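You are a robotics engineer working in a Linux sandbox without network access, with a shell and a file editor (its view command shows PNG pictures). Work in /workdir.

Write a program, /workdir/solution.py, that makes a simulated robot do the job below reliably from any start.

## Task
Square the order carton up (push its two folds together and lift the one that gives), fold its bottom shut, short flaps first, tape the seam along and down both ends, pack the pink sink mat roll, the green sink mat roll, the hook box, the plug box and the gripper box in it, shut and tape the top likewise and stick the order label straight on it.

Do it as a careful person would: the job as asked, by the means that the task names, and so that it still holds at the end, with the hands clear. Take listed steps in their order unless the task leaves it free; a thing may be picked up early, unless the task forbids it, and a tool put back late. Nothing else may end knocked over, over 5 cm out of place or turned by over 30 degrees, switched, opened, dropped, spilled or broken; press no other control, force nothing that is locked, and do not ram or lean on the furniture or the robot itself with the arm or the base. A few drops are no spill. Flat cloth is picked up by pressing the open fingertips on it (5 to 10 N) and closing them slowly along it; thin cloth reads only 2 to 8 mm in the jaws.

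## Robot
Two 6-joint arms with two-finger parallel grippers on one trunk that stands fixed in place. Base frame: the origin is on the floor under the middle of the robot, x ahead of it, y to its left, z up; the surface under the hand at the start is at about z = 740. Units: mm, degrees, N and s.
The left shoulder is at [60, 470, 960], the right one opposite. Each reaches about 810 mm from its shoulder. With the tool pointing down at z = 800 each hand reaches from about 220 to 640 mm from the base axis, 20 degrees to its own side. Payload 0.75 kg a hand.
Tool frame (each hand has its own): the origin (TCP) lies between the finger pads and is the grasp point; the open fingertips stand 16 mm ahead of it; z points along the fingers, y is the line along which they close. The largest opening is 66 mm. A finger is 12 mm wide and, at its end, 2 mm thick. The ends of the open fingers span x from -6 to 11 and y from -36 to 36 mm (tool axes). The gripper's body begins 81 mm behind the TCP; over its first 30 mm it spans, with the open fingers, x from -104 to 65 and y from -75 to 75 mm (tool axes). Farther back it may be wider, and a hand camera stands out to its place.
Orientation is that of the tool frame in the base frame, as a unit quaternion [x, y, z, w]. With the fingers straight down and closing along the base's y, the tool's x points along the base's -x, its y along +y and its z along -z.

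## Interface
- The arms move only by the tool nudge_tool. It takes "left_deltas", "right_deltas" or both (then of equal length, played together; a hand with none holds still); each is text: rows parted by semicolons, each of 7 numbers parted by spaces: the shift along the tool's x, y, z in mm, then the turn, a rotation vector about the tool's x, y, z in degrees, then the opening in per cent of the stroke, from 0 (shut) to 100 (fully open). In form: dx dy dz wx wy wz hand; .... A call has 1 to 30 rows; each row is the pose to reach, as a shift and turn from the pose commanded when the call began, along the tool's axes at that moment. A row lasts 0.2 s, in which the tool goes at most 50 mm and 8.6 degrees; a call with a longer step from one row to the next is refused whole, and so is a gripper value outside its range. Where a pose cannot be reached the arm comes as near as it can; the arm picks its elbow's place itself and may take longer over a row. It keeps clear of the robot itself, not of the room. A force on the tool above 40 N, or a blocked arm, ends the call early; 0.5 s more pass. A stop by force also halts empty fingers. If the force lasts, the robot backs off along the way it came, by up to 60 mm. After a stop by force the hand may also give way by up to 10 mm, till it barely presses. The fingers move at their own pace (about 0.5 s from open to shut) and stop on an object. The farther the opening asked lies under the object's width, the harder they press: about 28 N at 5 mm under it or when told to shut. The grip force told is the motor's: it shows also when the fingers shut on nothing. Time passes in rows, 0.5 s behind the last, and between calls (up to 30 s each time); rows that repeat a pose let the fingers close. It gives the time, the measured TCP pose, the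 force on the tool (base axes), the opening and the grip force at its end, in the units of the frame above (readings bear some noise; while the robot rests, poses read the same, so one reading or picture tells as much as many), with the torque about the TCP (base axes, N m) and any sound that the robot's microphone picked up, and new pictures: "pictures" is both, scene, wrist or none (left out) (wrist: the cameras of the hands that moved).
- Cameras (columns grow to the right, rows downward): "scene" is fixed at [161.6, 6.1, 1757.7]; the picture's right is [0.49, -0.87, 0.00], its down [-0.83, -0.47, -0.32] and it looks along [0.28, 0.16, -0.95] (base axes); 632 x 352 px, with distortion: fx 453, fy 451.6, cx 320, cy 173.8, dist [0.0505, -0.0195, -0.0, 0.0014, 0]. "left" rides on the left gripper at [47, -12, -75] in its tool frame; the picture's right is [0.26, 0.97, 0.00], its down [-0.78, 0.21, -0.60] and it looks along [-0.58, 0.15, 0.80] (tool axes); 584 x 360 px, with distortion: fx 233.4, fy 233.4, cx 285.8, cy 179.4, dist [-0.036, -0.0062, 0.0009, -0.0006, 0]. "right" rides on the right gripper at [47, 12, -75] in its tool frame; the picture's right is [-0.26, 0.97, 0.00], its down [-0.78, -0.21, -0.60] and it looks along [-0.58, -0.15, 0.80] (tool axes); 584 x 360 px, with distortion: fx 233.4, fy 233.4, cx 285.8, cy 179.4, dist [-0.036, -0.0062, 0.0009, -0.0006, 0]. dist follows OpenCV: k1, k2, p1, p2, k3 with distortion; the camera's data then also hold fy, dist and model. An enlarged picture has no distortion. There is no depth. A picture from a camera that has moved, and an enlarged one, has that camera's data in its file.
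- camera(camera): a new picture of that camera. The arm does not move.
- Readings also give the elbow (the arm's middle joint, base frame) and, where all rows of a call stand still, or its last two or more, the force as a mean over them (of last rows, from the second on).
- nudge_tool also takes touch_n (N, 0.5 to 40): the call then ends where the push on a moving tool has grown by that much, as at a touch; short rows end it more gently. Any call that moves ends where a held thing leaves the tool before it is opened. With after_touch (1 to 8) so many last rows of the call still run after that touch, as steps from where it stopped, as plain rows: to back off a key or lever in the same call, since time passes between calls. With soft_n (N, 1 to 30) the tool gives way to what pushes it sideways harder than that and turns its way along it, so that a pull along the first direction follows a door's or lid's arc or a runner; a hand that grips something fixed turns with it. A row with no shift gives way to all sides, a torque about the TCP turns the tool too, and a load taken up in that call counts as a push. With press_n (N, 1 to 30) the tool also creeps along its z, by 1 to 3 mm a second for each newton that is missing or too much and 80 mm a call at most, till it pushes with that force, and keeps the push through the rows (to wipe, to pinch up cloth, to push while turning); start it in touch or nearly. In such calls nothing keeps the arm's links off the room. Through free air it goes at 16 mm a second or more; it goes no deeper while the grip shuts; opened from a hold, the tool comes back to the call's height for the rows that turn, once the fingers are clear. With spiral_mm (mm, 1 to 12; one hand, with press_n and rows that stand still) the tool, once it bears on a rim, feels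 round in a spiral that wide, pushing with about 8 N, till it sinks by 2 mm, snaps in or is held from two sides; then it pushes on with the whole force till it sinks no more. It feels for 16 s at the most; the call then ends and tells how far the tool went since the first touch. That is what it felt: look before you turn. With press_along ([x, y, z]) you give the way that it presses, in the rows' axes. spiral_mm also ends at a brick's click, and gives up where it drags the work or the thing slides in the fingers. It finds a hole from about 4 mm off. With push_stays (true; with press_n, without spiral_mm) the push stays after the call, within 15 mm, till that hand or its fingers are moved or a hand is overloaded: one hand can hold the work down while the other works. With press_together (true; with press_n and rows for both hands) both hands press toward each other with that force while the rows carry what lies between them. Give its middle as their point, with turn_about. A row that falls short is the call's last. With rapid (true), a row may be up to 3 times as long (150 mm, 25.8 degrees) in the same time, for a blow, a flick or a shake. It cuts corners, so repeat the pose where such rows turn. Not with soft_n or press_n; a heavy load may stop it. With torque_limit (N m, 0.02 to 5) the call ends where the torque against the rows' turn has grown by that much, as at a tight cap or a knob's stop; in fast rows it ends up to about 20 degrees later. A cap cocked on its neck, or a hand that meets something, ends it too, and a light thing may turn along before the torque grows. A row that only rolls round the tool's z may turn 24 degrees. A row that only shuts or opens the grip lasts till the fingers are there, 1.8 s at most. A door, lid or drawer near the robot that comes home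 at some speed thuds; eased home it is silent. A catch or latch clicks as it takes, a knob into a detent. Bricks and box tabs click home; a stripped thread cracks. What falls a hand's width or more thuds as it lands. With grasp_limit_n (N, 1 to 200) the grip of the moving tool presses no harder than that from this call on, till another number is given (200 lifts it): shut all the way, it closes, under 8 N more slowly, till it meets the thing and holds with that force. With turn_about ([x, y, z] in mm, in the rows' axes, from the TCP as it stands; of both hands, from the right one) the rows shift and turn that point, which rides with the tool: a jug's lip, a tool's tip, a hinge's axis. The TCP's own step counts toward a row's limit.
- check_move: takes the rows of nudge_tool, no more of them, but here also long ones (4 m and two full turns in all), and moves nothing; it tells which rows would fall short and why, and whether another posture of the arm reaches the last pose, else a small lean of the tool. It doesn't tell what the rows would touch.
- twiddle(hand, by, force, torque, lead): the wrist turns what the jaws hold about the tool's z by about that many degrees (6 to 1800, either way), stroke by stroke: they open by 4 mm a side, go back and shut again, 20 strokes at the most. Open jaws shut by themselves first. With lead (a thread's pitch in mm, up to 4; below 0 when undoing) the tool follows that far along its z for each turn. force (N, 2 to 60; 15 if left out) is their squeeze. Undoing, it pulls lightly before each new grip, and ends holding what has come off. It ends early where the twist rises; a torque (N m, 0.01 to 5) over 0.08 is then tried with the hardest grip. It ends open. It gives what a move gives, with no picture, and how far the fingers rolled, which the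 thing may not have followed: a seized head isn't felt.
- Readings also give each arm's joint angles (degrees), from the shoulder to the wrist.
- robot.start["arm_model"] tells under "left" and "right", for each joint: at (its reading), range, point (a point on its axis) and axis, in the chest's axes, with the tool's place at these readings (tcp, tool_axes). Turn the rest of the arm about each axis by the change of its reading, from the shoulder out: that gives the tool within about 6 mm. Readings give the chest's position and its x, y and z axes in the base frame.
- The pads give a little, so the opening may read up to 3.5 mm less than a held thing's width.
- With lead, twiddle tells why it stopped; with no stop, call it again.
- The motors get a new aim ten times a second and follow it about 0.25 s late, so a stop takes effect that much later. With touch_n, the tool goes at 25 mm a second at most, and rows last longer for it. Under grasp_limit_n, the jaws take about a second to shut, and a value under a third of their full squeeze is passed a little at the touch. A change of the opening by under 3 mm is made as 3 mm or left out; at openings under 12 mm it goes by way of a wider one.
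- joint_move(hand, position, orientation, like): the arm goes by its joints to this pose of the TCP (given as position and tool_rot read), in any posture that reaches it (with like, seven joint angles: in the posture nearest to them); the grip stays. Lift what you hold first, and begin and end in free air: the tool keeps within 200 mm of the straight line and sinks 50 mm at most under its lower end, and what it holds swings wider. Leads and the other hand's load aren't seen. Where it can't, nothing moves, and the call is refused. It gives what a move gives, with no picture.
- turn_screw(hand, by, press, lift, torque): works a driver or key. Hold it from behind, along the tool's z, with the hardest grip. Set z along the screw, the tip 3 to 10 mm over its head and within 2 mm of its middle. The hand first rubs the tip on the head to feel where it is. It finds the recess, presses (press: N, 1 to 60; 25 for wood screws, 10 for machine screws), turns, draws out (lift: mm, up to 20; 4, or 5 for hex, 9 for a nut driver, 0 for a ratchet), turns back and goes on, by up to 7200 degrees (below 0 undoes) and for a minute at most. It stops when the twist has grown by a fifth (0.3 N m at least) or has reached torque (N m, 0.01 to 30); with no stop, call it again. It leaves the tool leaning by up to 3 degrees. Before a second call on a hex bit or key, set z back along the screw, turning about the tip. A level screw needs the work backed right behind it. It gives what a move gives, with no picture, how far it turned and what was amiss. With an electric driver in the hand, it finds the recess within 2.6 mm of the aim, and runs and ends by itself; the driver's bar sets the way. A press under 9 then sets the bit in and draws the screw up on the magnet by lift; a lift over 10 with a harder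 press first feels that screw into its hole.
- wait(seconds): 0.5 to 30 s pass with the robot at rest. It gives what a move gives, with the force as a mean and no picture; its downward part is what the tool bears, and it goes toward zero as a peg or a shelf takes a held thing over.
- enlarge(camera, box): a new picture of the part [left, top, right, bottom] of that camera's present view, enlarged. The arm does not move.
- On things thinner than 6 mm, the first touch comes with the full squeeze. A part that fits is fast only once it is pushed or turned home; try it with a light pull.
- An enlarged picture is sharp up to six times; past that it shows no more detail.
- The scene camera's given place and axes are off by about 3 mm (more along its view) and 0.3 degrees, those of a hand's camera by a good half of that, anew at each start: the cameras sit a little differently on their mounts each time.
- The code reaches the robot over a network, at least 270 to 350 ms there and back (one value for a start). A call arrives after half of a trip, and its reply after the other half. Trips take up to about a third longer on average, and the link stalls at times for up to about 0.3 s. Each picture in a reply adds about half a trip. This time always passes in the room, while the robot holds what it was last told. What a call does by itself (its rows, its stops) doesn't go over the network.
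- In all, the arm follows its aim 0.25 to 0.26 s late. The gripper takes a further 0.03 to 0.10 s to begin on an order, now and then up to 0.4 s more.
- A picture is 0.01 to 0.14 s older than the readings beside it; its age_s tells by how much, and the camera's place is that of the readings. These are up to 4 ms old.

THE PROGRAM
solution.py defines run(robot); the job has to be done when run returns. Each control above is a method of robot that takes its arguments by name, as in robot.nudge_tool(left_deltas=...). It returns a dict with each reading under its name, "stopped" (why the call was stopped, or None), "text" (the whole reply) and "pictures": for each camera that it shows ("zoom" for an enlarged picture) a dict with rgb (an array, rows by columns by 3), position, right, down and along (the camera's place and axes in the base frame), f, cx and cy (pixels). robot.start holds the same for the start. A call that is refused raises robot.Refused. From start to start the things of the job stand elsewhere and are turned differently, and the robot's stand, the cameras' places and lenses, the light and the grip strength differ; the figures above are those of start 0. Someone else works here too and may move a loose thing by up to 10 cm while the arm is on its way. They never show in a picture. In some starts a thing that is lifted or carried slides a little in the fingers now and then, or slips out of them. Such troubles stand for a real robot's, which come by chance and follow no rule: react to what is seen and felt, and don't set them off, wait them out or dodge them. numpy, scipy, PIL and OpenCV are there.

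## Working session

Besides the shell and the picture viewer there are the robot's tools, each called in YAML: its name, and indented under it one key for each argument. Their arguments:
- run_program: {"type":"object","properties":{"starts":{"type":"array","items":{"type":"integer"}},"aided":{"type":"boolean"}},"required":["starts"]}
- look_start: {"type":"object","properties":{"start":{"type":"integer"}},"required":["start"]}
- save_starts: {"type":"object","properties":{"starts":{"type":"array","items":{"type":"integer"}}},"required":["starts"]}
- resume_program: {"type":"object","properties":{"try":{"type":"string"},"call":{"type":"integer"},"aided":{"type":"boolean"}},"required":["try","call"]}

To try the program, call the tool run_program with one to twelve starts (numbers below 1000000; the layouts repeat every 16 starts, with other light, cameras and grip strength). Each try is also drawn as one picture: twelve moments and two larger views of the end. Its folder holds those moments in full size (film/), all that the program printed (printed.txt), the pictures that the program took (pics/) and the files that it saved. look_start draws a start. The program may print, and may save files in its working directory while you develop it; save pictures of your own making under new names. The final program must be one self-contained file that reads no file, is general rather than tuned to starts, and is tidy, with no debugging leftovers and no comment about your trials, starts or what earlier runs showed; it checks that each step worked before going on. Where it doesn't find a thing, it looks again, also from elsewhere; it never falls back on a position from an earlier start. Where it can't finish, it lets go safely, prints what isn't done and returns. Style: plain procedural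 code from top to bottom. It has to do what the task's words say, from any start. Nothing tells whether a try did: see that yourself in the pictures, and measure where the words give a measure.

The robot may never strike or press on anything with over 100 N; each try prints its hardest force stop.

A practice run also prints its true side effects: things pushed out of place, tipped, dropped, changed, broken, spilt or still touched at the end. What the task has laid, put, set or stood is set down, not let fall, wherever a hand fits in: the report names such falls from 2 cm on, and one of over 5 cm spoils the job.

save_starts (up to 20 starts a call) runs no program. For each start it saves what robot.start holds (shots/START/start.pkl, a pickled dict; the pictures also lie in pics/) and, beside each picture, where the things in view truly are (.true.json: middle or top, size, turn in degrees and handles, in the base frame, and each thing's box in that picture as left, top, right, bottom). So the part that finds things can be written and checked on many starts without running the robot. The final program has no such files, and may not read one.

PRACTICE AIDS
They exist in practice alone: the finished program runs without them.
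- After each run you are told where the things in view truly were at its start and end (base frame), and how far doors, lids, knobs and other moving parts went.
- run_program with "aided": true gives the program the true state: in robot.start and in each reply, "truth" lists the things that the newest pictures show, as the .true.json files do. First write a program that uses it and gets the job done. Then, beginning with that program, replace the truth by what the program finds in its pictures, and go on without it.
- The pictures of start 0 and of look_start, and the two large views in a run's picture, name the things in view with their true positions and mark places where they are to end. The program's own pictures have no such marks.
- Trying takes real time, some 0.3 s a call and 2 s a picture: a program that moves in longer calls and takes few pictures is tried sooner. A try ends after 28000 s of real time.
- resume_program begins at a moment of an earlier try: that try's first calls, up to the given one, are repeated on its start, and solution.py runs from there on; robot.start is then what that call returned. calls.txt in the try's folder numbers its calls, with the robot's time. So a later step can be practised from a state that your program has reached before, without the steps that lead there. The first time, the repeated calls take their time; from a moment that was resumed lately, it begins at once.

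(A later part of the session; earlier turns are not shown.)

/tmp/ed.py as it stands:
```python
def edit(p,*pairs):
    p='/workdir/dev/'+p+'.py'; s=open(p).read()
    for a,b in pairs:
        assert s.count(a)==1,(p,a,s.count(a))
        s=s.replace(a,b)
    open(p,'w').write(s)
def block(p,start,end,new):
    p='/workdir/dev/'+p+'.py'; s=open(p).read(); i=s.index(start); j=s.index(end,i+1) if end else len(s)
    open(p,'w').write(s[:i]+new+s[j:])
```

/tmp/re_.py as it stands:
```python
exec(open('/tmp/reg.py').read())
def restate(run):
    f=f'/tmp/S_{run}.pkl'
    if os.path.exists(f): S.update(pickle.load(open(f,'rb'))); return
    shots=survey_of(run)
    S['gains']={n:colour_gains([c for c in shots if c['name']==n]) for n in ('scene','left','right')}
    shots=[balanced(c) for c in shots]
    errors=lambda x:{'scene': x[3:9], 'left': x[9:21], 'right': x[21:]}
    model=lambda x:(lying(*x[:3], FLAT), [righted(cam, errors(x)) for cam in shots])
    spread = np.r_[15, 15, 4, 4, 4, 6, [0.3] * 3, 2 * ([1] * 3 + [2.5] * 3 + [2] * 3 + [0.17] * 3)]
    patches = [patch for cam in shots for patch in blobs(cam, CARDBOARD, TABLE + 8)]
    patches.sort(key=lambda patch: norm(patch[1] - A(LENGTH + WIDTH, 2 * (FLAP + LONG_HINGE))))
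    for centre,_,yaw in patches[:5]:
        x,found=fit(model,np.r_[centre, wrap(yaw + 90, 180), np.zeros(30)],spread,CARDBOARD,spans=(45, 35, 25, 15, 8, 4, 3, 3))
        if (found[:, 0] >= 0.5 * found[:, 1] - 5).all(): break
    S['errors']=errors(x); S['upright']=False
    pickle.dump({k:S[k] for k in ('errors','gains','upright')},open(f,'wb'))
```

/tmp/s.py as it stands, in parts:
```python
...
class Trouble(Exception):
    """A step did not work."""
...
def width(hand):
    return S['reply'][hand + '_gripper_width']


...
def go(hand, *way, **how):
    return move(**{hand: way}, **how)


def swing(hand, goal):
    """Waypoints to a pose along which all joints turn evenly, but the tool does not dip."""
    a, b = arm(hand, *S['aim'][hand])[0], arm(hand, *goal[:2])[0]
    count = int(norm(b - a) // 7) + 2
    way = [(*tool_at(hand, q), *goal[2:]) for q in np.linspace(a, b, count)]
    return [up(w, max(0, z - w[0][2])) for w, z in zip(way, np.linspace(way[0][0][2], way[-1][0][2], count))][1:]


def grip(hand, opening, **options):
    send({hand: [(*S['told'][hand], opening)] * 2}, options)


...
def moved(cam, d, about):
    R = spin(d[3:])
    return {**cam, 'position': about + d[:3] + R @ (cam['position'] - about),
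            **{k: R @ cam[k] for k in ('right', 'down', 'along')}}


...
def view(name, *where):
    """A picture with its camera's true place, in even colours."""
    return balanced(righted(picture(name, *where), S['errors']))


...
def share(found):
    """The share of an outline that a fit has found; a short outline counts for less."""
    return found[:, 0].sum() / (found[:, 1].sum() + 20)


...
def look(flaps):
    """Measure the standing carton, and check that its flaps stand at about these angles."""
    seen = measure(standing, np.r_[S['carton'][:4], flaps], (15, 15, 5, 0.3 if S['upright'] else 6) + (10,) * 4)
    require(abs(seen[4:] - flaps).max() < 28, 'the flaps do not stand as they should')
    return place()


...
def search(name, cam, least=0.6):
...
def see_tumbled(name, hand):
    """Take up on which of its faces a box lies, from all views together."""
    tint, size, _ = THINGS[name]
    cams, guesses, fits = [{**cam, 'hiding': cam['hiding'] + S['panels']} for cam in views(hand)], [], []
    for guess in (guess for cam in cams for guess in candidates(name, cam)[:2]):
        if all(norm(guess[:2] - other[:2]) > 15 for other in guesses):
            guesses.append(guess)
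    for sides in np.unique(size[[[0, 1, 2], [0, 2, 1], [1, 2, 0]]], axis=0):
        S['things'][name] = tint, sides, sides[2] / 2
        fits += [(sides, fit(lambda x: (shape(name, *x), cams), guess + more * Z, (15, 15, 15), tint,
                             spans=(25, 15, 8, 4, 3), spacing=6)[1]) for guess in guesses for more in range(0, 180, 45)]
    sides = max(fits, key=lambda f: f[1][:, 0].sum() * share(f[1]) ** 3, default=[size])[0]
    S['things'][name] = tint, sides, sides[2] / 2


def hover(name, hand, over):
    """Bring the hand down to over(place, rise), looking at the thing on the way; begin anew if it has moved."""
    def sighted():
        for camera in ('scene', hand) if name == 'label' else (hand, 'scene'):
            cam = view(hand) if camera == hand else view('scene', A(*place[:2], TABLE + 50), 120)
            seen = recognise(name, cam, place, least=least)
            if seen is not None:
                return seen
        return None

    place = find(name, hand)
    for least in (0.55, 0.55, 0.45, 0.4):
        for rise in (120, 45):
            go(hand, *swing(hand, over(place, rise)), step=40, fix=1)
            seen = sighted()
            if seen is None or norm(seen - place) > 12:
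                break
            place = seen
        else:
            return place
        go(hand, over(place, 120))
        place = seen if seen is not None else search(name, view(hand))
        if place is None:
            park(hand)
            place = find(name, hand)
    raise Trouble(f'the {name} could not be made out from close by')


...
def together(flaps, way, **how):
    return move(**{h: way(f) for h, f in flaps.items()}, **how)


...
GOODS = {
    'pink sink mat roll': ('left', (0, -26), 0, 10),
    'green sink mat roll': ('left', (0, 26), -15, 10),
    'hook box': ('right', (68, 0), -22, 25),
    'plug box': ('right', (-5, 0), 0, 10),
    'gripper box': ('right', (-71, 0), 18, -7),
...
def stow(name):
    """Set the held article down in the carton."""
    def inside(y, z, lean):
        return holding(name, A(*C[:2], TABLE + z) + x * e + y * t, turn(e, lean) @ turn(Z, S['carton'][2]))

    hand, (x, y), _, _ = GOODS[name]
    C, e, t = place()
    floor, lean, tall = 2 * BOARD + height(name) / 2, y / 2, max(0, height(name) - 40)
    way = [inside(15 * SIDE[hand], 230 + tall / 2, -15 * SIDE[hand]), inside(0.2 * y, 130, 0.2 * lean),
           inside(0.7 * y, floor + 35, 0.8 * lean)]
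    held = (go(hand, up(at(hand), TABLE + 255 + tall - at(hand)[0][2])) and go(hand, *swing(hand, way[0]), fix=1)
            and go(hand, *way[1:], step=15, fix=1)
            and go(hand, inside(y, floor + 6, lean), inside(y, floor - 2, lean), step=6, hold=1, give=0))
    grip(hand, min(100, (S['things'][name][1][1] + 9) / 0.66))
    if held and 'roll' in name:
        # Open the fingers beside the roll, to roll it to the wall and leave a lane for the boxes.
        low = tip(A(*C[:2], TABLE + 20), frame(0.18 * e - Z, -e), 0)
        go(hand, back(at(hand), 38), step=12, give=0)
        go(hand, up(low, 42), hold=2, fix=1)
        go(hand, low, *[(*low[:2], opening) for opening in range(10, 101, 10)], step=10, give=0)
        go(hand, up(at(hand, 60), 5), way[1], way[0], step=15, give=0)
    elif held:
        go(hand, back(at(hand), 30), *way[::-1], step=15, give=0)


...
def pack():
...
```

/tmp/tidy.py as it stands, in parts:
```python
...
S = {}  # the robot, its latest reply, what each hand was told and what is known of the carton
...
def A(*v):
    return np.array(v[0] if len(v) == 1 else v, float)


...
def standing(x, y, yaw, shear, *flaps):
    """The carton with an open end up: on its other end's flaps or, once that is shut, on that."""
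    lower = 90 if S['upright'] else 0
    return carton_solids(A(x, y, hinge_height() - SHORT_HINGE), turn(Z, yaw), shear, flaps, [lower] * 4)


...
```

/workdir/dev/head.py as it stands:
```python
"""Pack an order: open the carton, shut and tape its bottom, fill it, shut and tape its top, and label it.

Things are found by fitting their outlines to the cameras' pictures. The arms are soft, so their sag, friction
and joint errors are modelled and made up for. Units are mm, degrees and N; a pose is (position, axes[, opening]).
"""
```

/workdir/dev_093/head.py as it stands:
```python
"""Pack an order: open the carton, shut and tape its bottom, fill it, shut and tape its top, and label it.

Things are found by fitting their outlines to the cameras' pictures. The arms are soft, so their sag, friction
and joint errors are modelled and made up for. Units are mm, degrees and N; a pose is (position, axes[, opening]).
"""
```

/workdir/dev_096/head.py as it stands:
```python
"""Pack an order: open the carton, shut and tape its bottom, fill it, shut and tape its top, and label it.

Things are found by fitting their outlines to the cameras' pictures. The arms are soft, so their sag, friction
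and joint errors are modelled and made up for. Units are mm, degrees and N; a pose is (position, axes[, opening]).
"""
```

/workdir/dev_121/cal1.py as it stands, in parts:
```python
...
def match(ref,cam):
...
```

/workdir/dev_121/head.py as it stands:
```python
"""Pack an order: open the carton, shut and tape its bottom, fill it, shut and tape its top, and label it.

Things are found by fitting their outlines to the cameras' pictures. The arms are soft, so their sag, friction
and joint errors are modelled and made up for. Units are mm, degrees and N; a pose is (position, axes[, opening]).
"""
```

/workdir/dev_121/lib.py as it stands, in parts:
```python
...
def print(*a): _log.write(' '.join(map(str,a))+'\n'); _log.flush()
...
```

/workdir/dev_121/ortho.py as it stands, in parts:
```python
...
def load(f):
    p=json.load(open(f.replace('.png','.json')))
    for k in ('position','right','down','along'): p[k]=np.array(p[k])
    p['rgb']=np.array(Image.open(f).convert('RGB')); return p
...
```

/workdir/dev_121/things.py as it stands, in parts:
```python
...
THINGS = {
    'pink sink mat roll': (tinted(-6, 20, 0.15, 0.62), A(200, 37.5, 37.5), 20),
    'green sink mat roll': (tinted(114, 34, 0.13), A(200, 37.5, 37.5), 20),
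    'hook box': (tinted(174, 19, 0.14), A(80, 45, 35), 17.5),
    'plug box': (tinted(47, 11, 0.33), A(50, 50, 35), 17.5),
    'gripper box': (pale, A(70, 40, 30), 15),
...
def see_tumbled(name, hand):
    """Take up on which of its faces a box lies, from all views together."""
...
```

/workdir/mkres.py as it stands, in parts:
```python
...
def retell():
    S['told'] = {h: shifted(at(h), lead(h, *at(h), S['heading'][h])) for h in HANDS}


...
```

View /tmp/m.png

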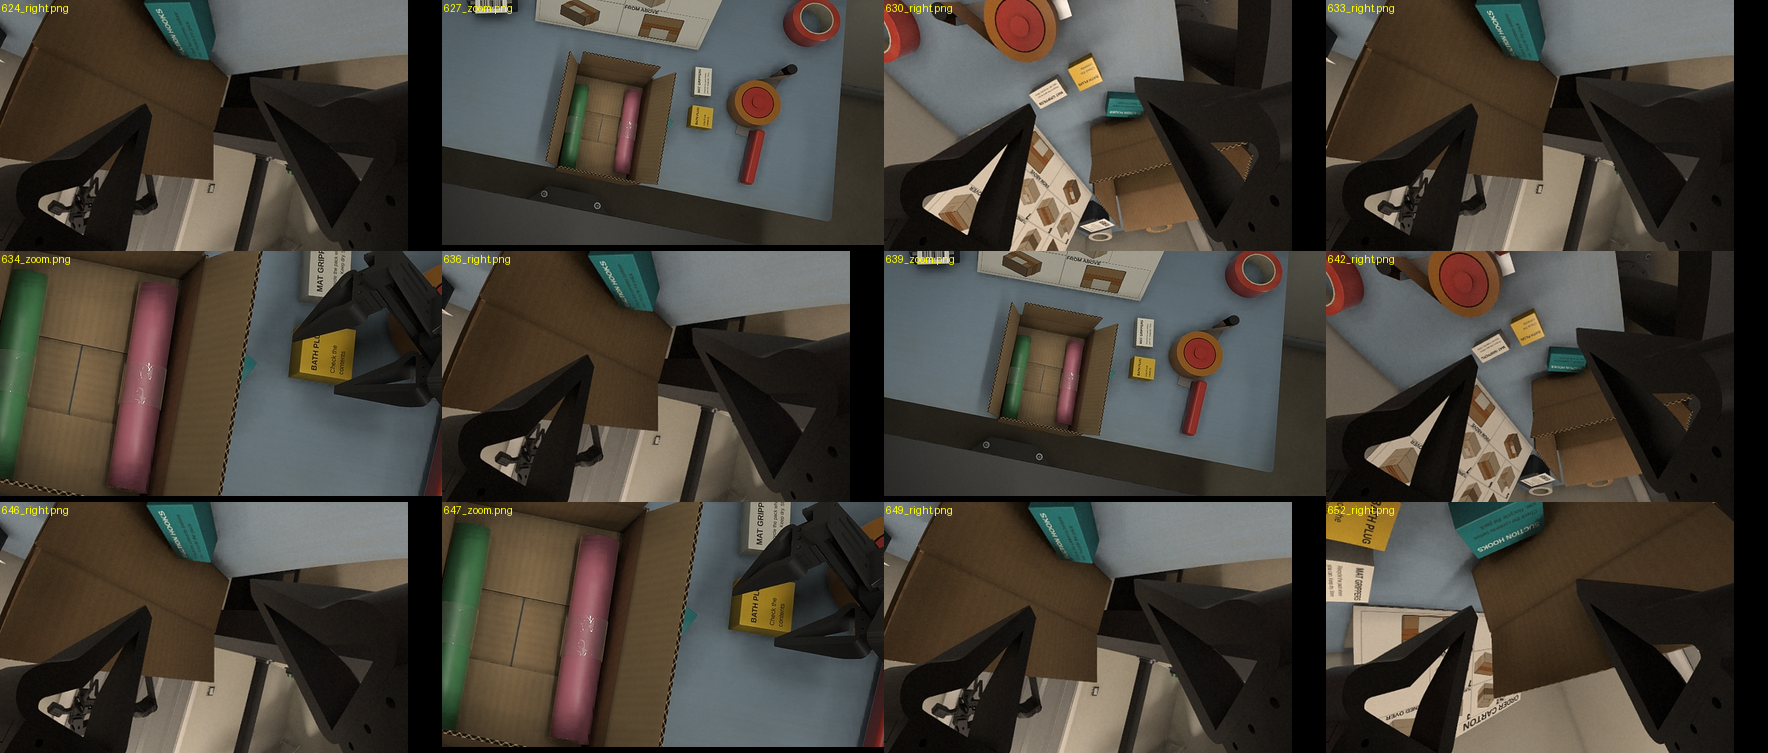

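```bash
cd /workdir && cat > /tmp/tu.py <<'EOF'
exec(open('/tmp/re_.py').read())
import re
S['things']=dict(THINGS)
def events(run):
    fs=sorted((os.path.basename(f)[:-4] for f in glob.glob(f'/workdir/runs/{run}/pics/*.png')),key=lambda f:int(f.split('_')[0]))
    out=[]
    for k,f in enumerate(fs):
        if f.endswith('scene') and not f.startswith('000') and all(g.endswith('right') for g in fs[k-5:k]) and fs[k-6].endswith('zoom'): out.append(fs[k-6:k])
    txt=open(f'/workdir/runs/{run}/printed.txt').read().split('\n'); names=[];name=None
    for l in txt:
        m=re.match(r'let go (.*?) \d',l)
        if m: name=m[1]
        if l.startswith('  lies'): names.append((name,l.strip()))
    return list(zip(out,names))
def cams_of(run,files):
    restate(run); S['upright']=True; S['carton']=A(378,0,0,90); S['panels']=standing(378,0,0,90,0,0,-18,-18)
    return [load(run,f) for f in files]
if __name__=='__main__':
    def T(tag,*a,**k):
        if tag=='note' and a[0]=='tumbled':
            best={}
            for s,sh,n in a[2]: best.setdefault(tuple(s),(sh,n,round(n*sh**3)))
            print('   ',best)
    def i0(v): return np.round(v).astype(int).tolist()
    for k in sys.argv[1:]:
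        run=f'121_start{k}'
        for files,(name,l) in events(run):
            cams=cams_of(run,files); views=lambda h:cams
            print(k,name,l,files[0]); t=time.time(); see_tumbled(name,'right'); 
        sys.stdout.flush()
EOF
sed -i 's/\[:14\]\])$/])/' dev/things.py; grep -n "'tumbled'" dev/things.py | cut -c1-200; (python3 /tmp/tu.py 0 1 2 3 > /tmp/tu1.txt 2>&1 &); python3 /tmp/tu.py 5 6 7 9 2>&1 | tail -40; sleep 5; cat /tmp/tu1.txt
```

```text
102:    T('note', 'tumbled', name, [(i0(s), round(float(share(f)), 2), int(f[:, 0].sum())) for s, f in sorted(fits, key=lambda f: -share(f[1]))])
5 hook box lies [80. 45. 35.] [('hook', [374, -152, 757], 3)] 580_zoom
    {(80, 45, 35): (0.72, 111, 41), (80, 35, 45): (0.64, 101, 26), (45, 35, 80): (0.27, 36, 1)}
5 hook box lies [80. 45. 35.] [('hook', [374, -152, 757], 3)] 617_zoom
    {(80, 45, 35): (0.71, 114, 41), (80, 35, 45): (0.61, 98, 22), (45, 35, 80): (0.31, 37, 1)}
5 plug box lies [50. 50. 35.] [('plug', [454, -215, 757], 18)] 687_zoom
    {(50, 50, 35): (0.9, 183, 133), (50, 35, 50): (0.56, 113, 20)}
5 gripper box lies [70. 30. 40.] [('grip', [514, -206, 755], 20)] 757_zoom
    {(70, 40, 30): (0.62, 131, 31), (70, 30, 40): (0.56, 115, 20), (40, 30, 70): (0.45, 96, 9)}
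6 hook box lies [80. 45. 35.] [('hook', [377, -164, 757], 15)] 719_zoom
    {(80, 45, 35): (0.84, 148, 88), (80, 35, 45): (0.75, 136, 57), (45, 35, 80): (0.35, 56, 2)}
6 hook box lies [80. 45. 35.] [('hook', [366, -177, 757], 18)] 757_zoom
    {(80, 45, 35): (0.86, 165, 105), (80, 35, 45): (0.71, 142, 51), (45, 35, 80): (0.35, 63, 3)}
6 plug box lies [50. 50. 35.] [('plug', [455, -179, 757], -9)] 827_zoom
    {(50, 50, 35): (0.82, 161, 89), (50, 35, 50): (0.71, 139, 50)}
6 gripper box lies [70. 40. 30.] [('grip', [520, -222, 755], -12)] 895_zoom
    {(70, 40, 30): (0.83, 193, 110), (70, 30, 40): (0.58, 134, 26), (40, 30, 70): (0.38, 66, 4)}
7 hook box lies [80. 35. 45.] [('hook', [387, -195, 762], 2)] 593_zoom
    {(80, 35, 45): (0.9, 181, 132), (80, 45, 35): (0.76, 147, 65), (45, 35, 80): (0.39, 82, 5)}
7 plug box lies [50. 50. 35.] [('plug', [427, -196, 757], 48)] 662_zoom
    {(50, 50, 35): (0.8, 137, 70), (50, 35, 50): (0.48, 76, 8)}
7 gripper box lies [70. 40. 30.] [('grip', [514, -196, 755], -23)] 733_zoom
    {(70, 40, 30): (0.85, 159, 98), (70, 30, 40): (0.7, 138, 47), (40, 30, 70): (0.48, 88, 10)}
9 hook box lies [80. 45. 35.] [('hook', [390, -185, 757], 115)] 579_zoom
    {(80, 45, 35): (0.77, 139, 63), (80, 35, 45): (0.56, 100, 18), (45, 35, 80): (0.46, 104, 10)}
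9 plug box lies [50. 50. 35.] [('plug', [440, -168, 757], 17)] 650_zoom
    {(50, 50, 35): (0.76, 102, 45), (50, 35, 50): (0.43, 56, 4)}
9 gripper box lies [70. 40. 30.] [('grip', [458, -114, 755], 8)] 721_zoom
    {(70, 40, 30): (0.44, 23, 2), (40, 30, 70): (0.43, 40, 3), (70, 30, 40): (0.43, 20, 2)}
9 gripper box lies [70. 40. 30.] [('grip', [458, -114, 755], 8)] 766_zoom
    {(70, 40, 30): (0.57, 40, 7), (70, 30, 40): (0.5, 32, 4), (40, 30, 70): (0.44, 24, 2)}
0 hook box lies [80. 45. 35.] [('hook', [406, -127, 757], 17)] 585_zoom
    {(80, 45, 35): (0.66, 73, 21), (80, 35, 45): (0.56, 65, 11), (45, 35, 80): (0.47, 58, 6)}
0 plug box lies [50. 50. 35.] [('plug', [442, -117, 757], -57)] 658_zoom
    {(50, 50, 35): (0.62, 50, 12), (50, 35, 50): (0.57, 36, 7)}
0 gripper box lies [70. 40. 30.] [('grip', [382, -277, 755], 26)] 728_zoom
    {(70, 40, 30): (0.76, 188, 83), (70, 30, 40): (0.7, 171, 59), (40, 30, 70): (0.4, 48, 3)}
1 hook box lies [80. 45. 35.] [('hook', [396, -135, 757], -28)] 596_zoom
    {(80, 45, 35): (0.65, 66, 18), (80, 35, 45): (0.62, 63, 15), (45, 35, 80): (0.35, 42, 2)}
2 hook box lies [80. 45. 35.] [('hook', [408, -200, 757], 12)] 602_zoom
    {(80, 45, 35): (0.78, 175, 83), (80, 35, 45): (0.54, 118, 19), (45, 35, 80): (0.31, 66, 2)}
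2 plug box lies [50. 50. 35.] [('plug', [433, -135, 757], 43)] 671_zoom
    {(50, 50, 35): (0.71, 80, 29), (50, 35, 50): (0.5, 50, 6)}
3 hook box lies [80. 45. 35.] [('hook', [397, -181, 757], 82)] 633_zoom
    {(80, 45, 35): (0.88, 178, 121), (45, 35, 80): (0.55, 129, 21), (80, 35, 45): (0.51, 92, 12)}
3 plug box lies [50. 50. 35.] [('plug', [436, -228, 757], -1)] 702_zoom
    {(50, 50, 35): (0.81, 166, 88), (50, 35, 50): (0.55, 113, 19)}
3 gripper box lies [70. 40. 30.] [] 771_zoom
    {(70, 40, 30): (0.72, 83, 31), (70, 30, 40): (0.7, 76, 26), (40, 30, 70): (0.4, 49, 3)}
```

```bash
cd /workdir && cat > /tmp/e4.py <<'EOF'
exec(open('/tmp/ed.py').read())
edit('things',('''    """Take up on which of its faces a box lies, from all views together."""''','''    """Take up on which of its faces a box lies, from all views together; the lower, the likelier."""'''),
("key=lambda f: f[1][:, 0].sum() * share(f[1]) ** 3, default","key=lambda f: f[1][:, 0].sum() * share(f[1]) ** 3 / f[0][2], default"),
('''    """Bring the hand down to over(place, rise), looking at the thing on the way; begin anew if it has moved."""
''','''    """Bring the hand down to over(place, rise), looking at the thing on the way; begin anew if it has moved.

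    If it never shows from close by, the latest sight of it from farther off has to do.
    """
'''),
('''    raise Trouble(f'the {name} could not be made out from close by')
''','''    for rise in (120, 45):
        go(hand, *swing(hand, over(place, rise)), step=40, fix=1)
    return place
'''),
('''        place = seen if seen is not None else search(name, view(hand))
        if place is None:
''','''        place = seen if seen is not None else search(name, view(hand))
        if place is None or least == 0.4:
'''))
edit('pack',("grip(hand, min(100, (S['things'][name][1][1] + 9) / 0.66))","grip(hand, min(100, (max(width(hand), S['things'][name][1][1]) + 9) / 0.66))"))
EOF
python3 /tmp/e4.py; python3 mk.py /tmp/s.py; grep -n "^def hover" -A36 /tmp/s.py; grep -n "hover(" /tmp/s.py; sed -n '/^def take_label/,/^def stick_label/p' /tmp/s.py | head -5; grep -n "camera$" runs/121_start1/calls.txt | tail -22 | tr '\n' ';'; sed -n 545,566p runs/121_start1/calls.txt | tr '\n' ';'
cat > /tmp/tb2.py <<'EOF'
def test(robot):
    global flare, pick
    retell()
    S['upright'], S['carton'] = True, A(376, -8, 0, 90)
    look((0, 0, -18, -18))
    flare, pick0 = (lambda *a: None), pick

    def pick(name):
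        got = pick0(name)
        print('picked', name, got, round(width('right')), round(S['reply']['time_s']))
        return got

    for name in list(GOODS)[:2]:
        del GOODS[name]
    try:
        pack()
        print('packed')
    except Trouble as trouble:
        print('Stopped', trouble)
EOF
python3 mkres.py 121_start1 /tmp/tb2.py
```

```text
undefined set()
unused top ['run'] []
2026 lines; 0 long
829:def hover(name, hand, over):
830-    """Bring the hand down to over(place, rise), looking at the thing on the way; begin anew if it has moved.
831-
832-    If it never shows from close by, the latest sight of it from farther off has to do.
833-    """
834-    def sighted():
835-        for camera in ('scene', hand) if name == 'label' else (hand, 'scene'):
836-            cam = view(hand) if camera == hand else view('scene', A(*place[:2], TABLE + 50), 120)
837-            seen = recognise(name, cam, place, least=least)
838-            if seen is not None:
839-                return seen
840-        return None
841-
842-    place = find(name, hand)
843-    for least in (0.55, 0.55, 0.45, 0.4):
844-        for rise in (120, 45):
845-            go(hand, *swing(hand, over(place, rise)), step=40, fix=1)
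846-            seen = sighted()
847-            if seen is None or norm(seen - place) > 12:
848-                break
849-            place = seen
850-        else:
851-            return place
852-        go(hand, over(place, 120))
853-        place = seen if seen is not None else search(name, view(hand))
854-        if place is None or least == 0.4:
855-            park(hand)
856-            place = find(name, hand)
857-    for rise in (120, 45):
858-        go(hand, *swing(hand, over(place, rise)), step=40, fix=1)
859-    return place
860-
861-
862-# ---------------------------------------------------------------- opening the carton
863-
864-def flap(hinge, inward, along, shift, tilt, camera=1):
865-    """A place on a flap's hinge. There the wrist tilts along the hinge, with its camera ahead (1) or behind (-1)."""
829:def hover(name, hand, over):
1447:        place = hover('tape gun', 'right', lambda place, rise: up(gun_rolled(place, 0, 90), rise + 10))
1831:    place = hover(name, hand, lambda place, rise: best_grasp(name, place, rise))
1928:    place = hover('label', 'left', lambda place, rise: before(place, 35, rise - 25, 40))
def take_label():
    """Pinch the end that overhangs the feeder and draw the label off; gives how askew it is held."""
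    def before(place, out, high, *opening):
        yaw = wrap(place[2], 180)
        edge = A(*place[:2], TABLE + height('label') + high) - (LABEL[0] / 2 + out) * turn(Z, yaw) @ X
524:524 1020.7 s camera;527:527 1024.0 s camera;537:537 1041.0 s camera;545:545 1056.8 s camera;548:548 1062.5 s camera;551:551 1067.8 s camera;554:554 1073.2 s camera;557:557 1079.3 s camera;560:560 1089.4 s camera;564:564 1097.3 s camera;567:567 1103.6 s camera;570:570 1105.7 s camera;576:576 1121.0 s camera;579:579 1127.5 s camera;582:582 1129.7 s camera;588:588 1144.9 s camera;591:591 1151.2 s camera;594:594 1153.4 s camera;597:597 1158.9 s camera;600:600 1161.1 s camera;606:606 1174.8 s camera;607:607 1175.5 s camera;545 1056.8 s camera;546 1058.0 s nudge_tool;547 1062.1 s nudge_tool;548 1062.5 s camera;549 1063.7 s nudge_tool;550 1067.5 s nudge_tool;551 1067.8 s camera;552 1069.1 s nudge_tool;553 1072.8 s nudge_tool;554 1073.2 s camera;555 1074.4 s nudge_tool;556 1078.9 s nudge_tool;557 1079.3 s camera;558 1080.5 s nudge_tool;559 1086.8 s nudge_tool;560 1089.4 s camera;561 1089.9 s enlarge;562 1091.2 s nudge_tool;563 1096.9 s nudge_tool;564 1097.3 s camera;565 1102.1 s nudge_tool;566 1103.2 s nudge_tool;
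```

resume_program:
  try: "121_start1"
  call: 560
  aided: false

```text
start 1: the program ran to its end; ended at 1525 s after 214 calls; force stops 0; side effects: none; picture: runs/122_start1/film.png
truly, at the start (base frame, mm): sink mat roll middle [464.0, 300.0, 760.0], turned -169.0 degrees; order carton inside top [351.0, 92.0, 828.0], turned -93.0 degrees; sink mat roll middle [426.0, 419.0, 760.0], turned 2.0 degrees; hook box middle [350.0, -241.0, 757.0], turned -23.0 degrees; plug box middle [447.0, -239.0, 757.0], turned -1.0 degrees; gripper box middle [533.0, -231.0, 755.0], turned 5.0 degrees; order label middle [645.0, 316.0, 815.0], turned -77.0 degrees; order carton back bottom flap middle [294.0, -75.0, 752.0], turned to 0.0 degrees (shut 90.0, open 0.0); order carton back wall middle [388.0, -80.0, 752.0], turned to 178.0 degrees (shut 90.0, open 0.0); order carton back top flap middle [482.0, -84.0, 752.0], turned to 0.0 degrees (shut 90.0, open 0.0); order carton left bottom flap middle [308.0, 129.0, 749.0], turned to 0.0 degrees (shut 90.0, open 0.0); order carton front bottom flap middle [302.0, 94.0, 742.0], turned to 0.0 degrees (shut 90.0, open 0.0); order carton left wall middle [397.0, 125.0, 749.0], turned to 2.0 degrees (shut 90.0, open 0.0); order carton front top flap middle [490.0, 86.0, 742.0], turned to 0.0 degrees (shut 90.0, open 0.0); order carton left top flap middle [487.0, 121.0, 749.0], turned to 0.0 degrees (shut 90.0, open 0.0); red tape gun middle [454.0, -369.0, 769.0], turned -5.0 degrees
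truly, at the end (base frame, mm): order carton middle [375.0, -90.0, 792.0], turned 179.0 degrees; sink mat roll middle [378.0, -65.0, 767.0], turned -180.0 degrees; order carton inside top [376.0, -3.0, 748.0], turned 179.0 degrees; sink mat roll middle [366.0, 60.0, 767.0], turned 0.0 degrees; hook box middle [449.0, -5.0, 765.0], turned -177.0 degrees; plug box middle [371.0, -5.0, 761.0], turned 0.0 degrees; gripper box middle [304.0, -1.0, 762.0], turned 179.0 degrees; order label middle [645.0, 316.0, 815.0], turned -77.0 degrees; door lever middle [139.0, 672.0, 1021.0], turned to -0.0 degrees (shut 0.0, open 40.0); stock tape roll middle [430.0, 530.0, 764.0], turned -90.0 degrees; order carton back top flap middle [377.0, 95.0, 885.0], turned to -14.8 degrees (shut 90.0, open 0.0)
truly, parts that move: order carton back bottom flap turns from 90 (shut) to 0 (open) degrees: 0 at the start, -106.4 to 90.3 on the way, 90 at the end; order carton back wall turns from 90 (shut) to 0 (open) degrees: 178 at the start, 45 to 178 on the way, 90.6 at the end; order carton back top flap turns from 90 (shut) to 0 (open) degrees: 0 at the start, -19.3 to 1.6 on the way, -14.8 at the end; order carton left bottom flap turns from 90 (shut) to 0 (open) degrees: 0 at the start, 0 to 123.4 on the way, 89.8 at the end; order carton front bottom flap turns from 90 (shut) to 0 (open) degrees: 0 at the start, -109.3 to 90.3 on the way, 90 at the end; order carton left wall turns from 90 (shut) to 0 (open) degrees: 2 at the start, 2 to 135 on the way, 89.4 at the end; order carton front top flap turns from 90 (shut) to 0 (open) degrees: 0 at the start, -23.1 to 5.8 on the way, -14.4 at the end; order carton left top flap turns from 90 (shut) to 0 (open) degrees: 0 at the start, 0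 to 0.3 on the way, 0.2 at the end
picked hook box False 19 1213
picked hook box True 48 1384
picked plug box True 49 1438
picked gripper box True 39 1492
packed
```

```bash
cd /workdir && python3 mk.py && cp solution.py final_123.py && rm -rf dev_123 && cp -r dev dev_123
```

```text
undefined set()
unused top ['run'] []
2026 lines; 0 long
```

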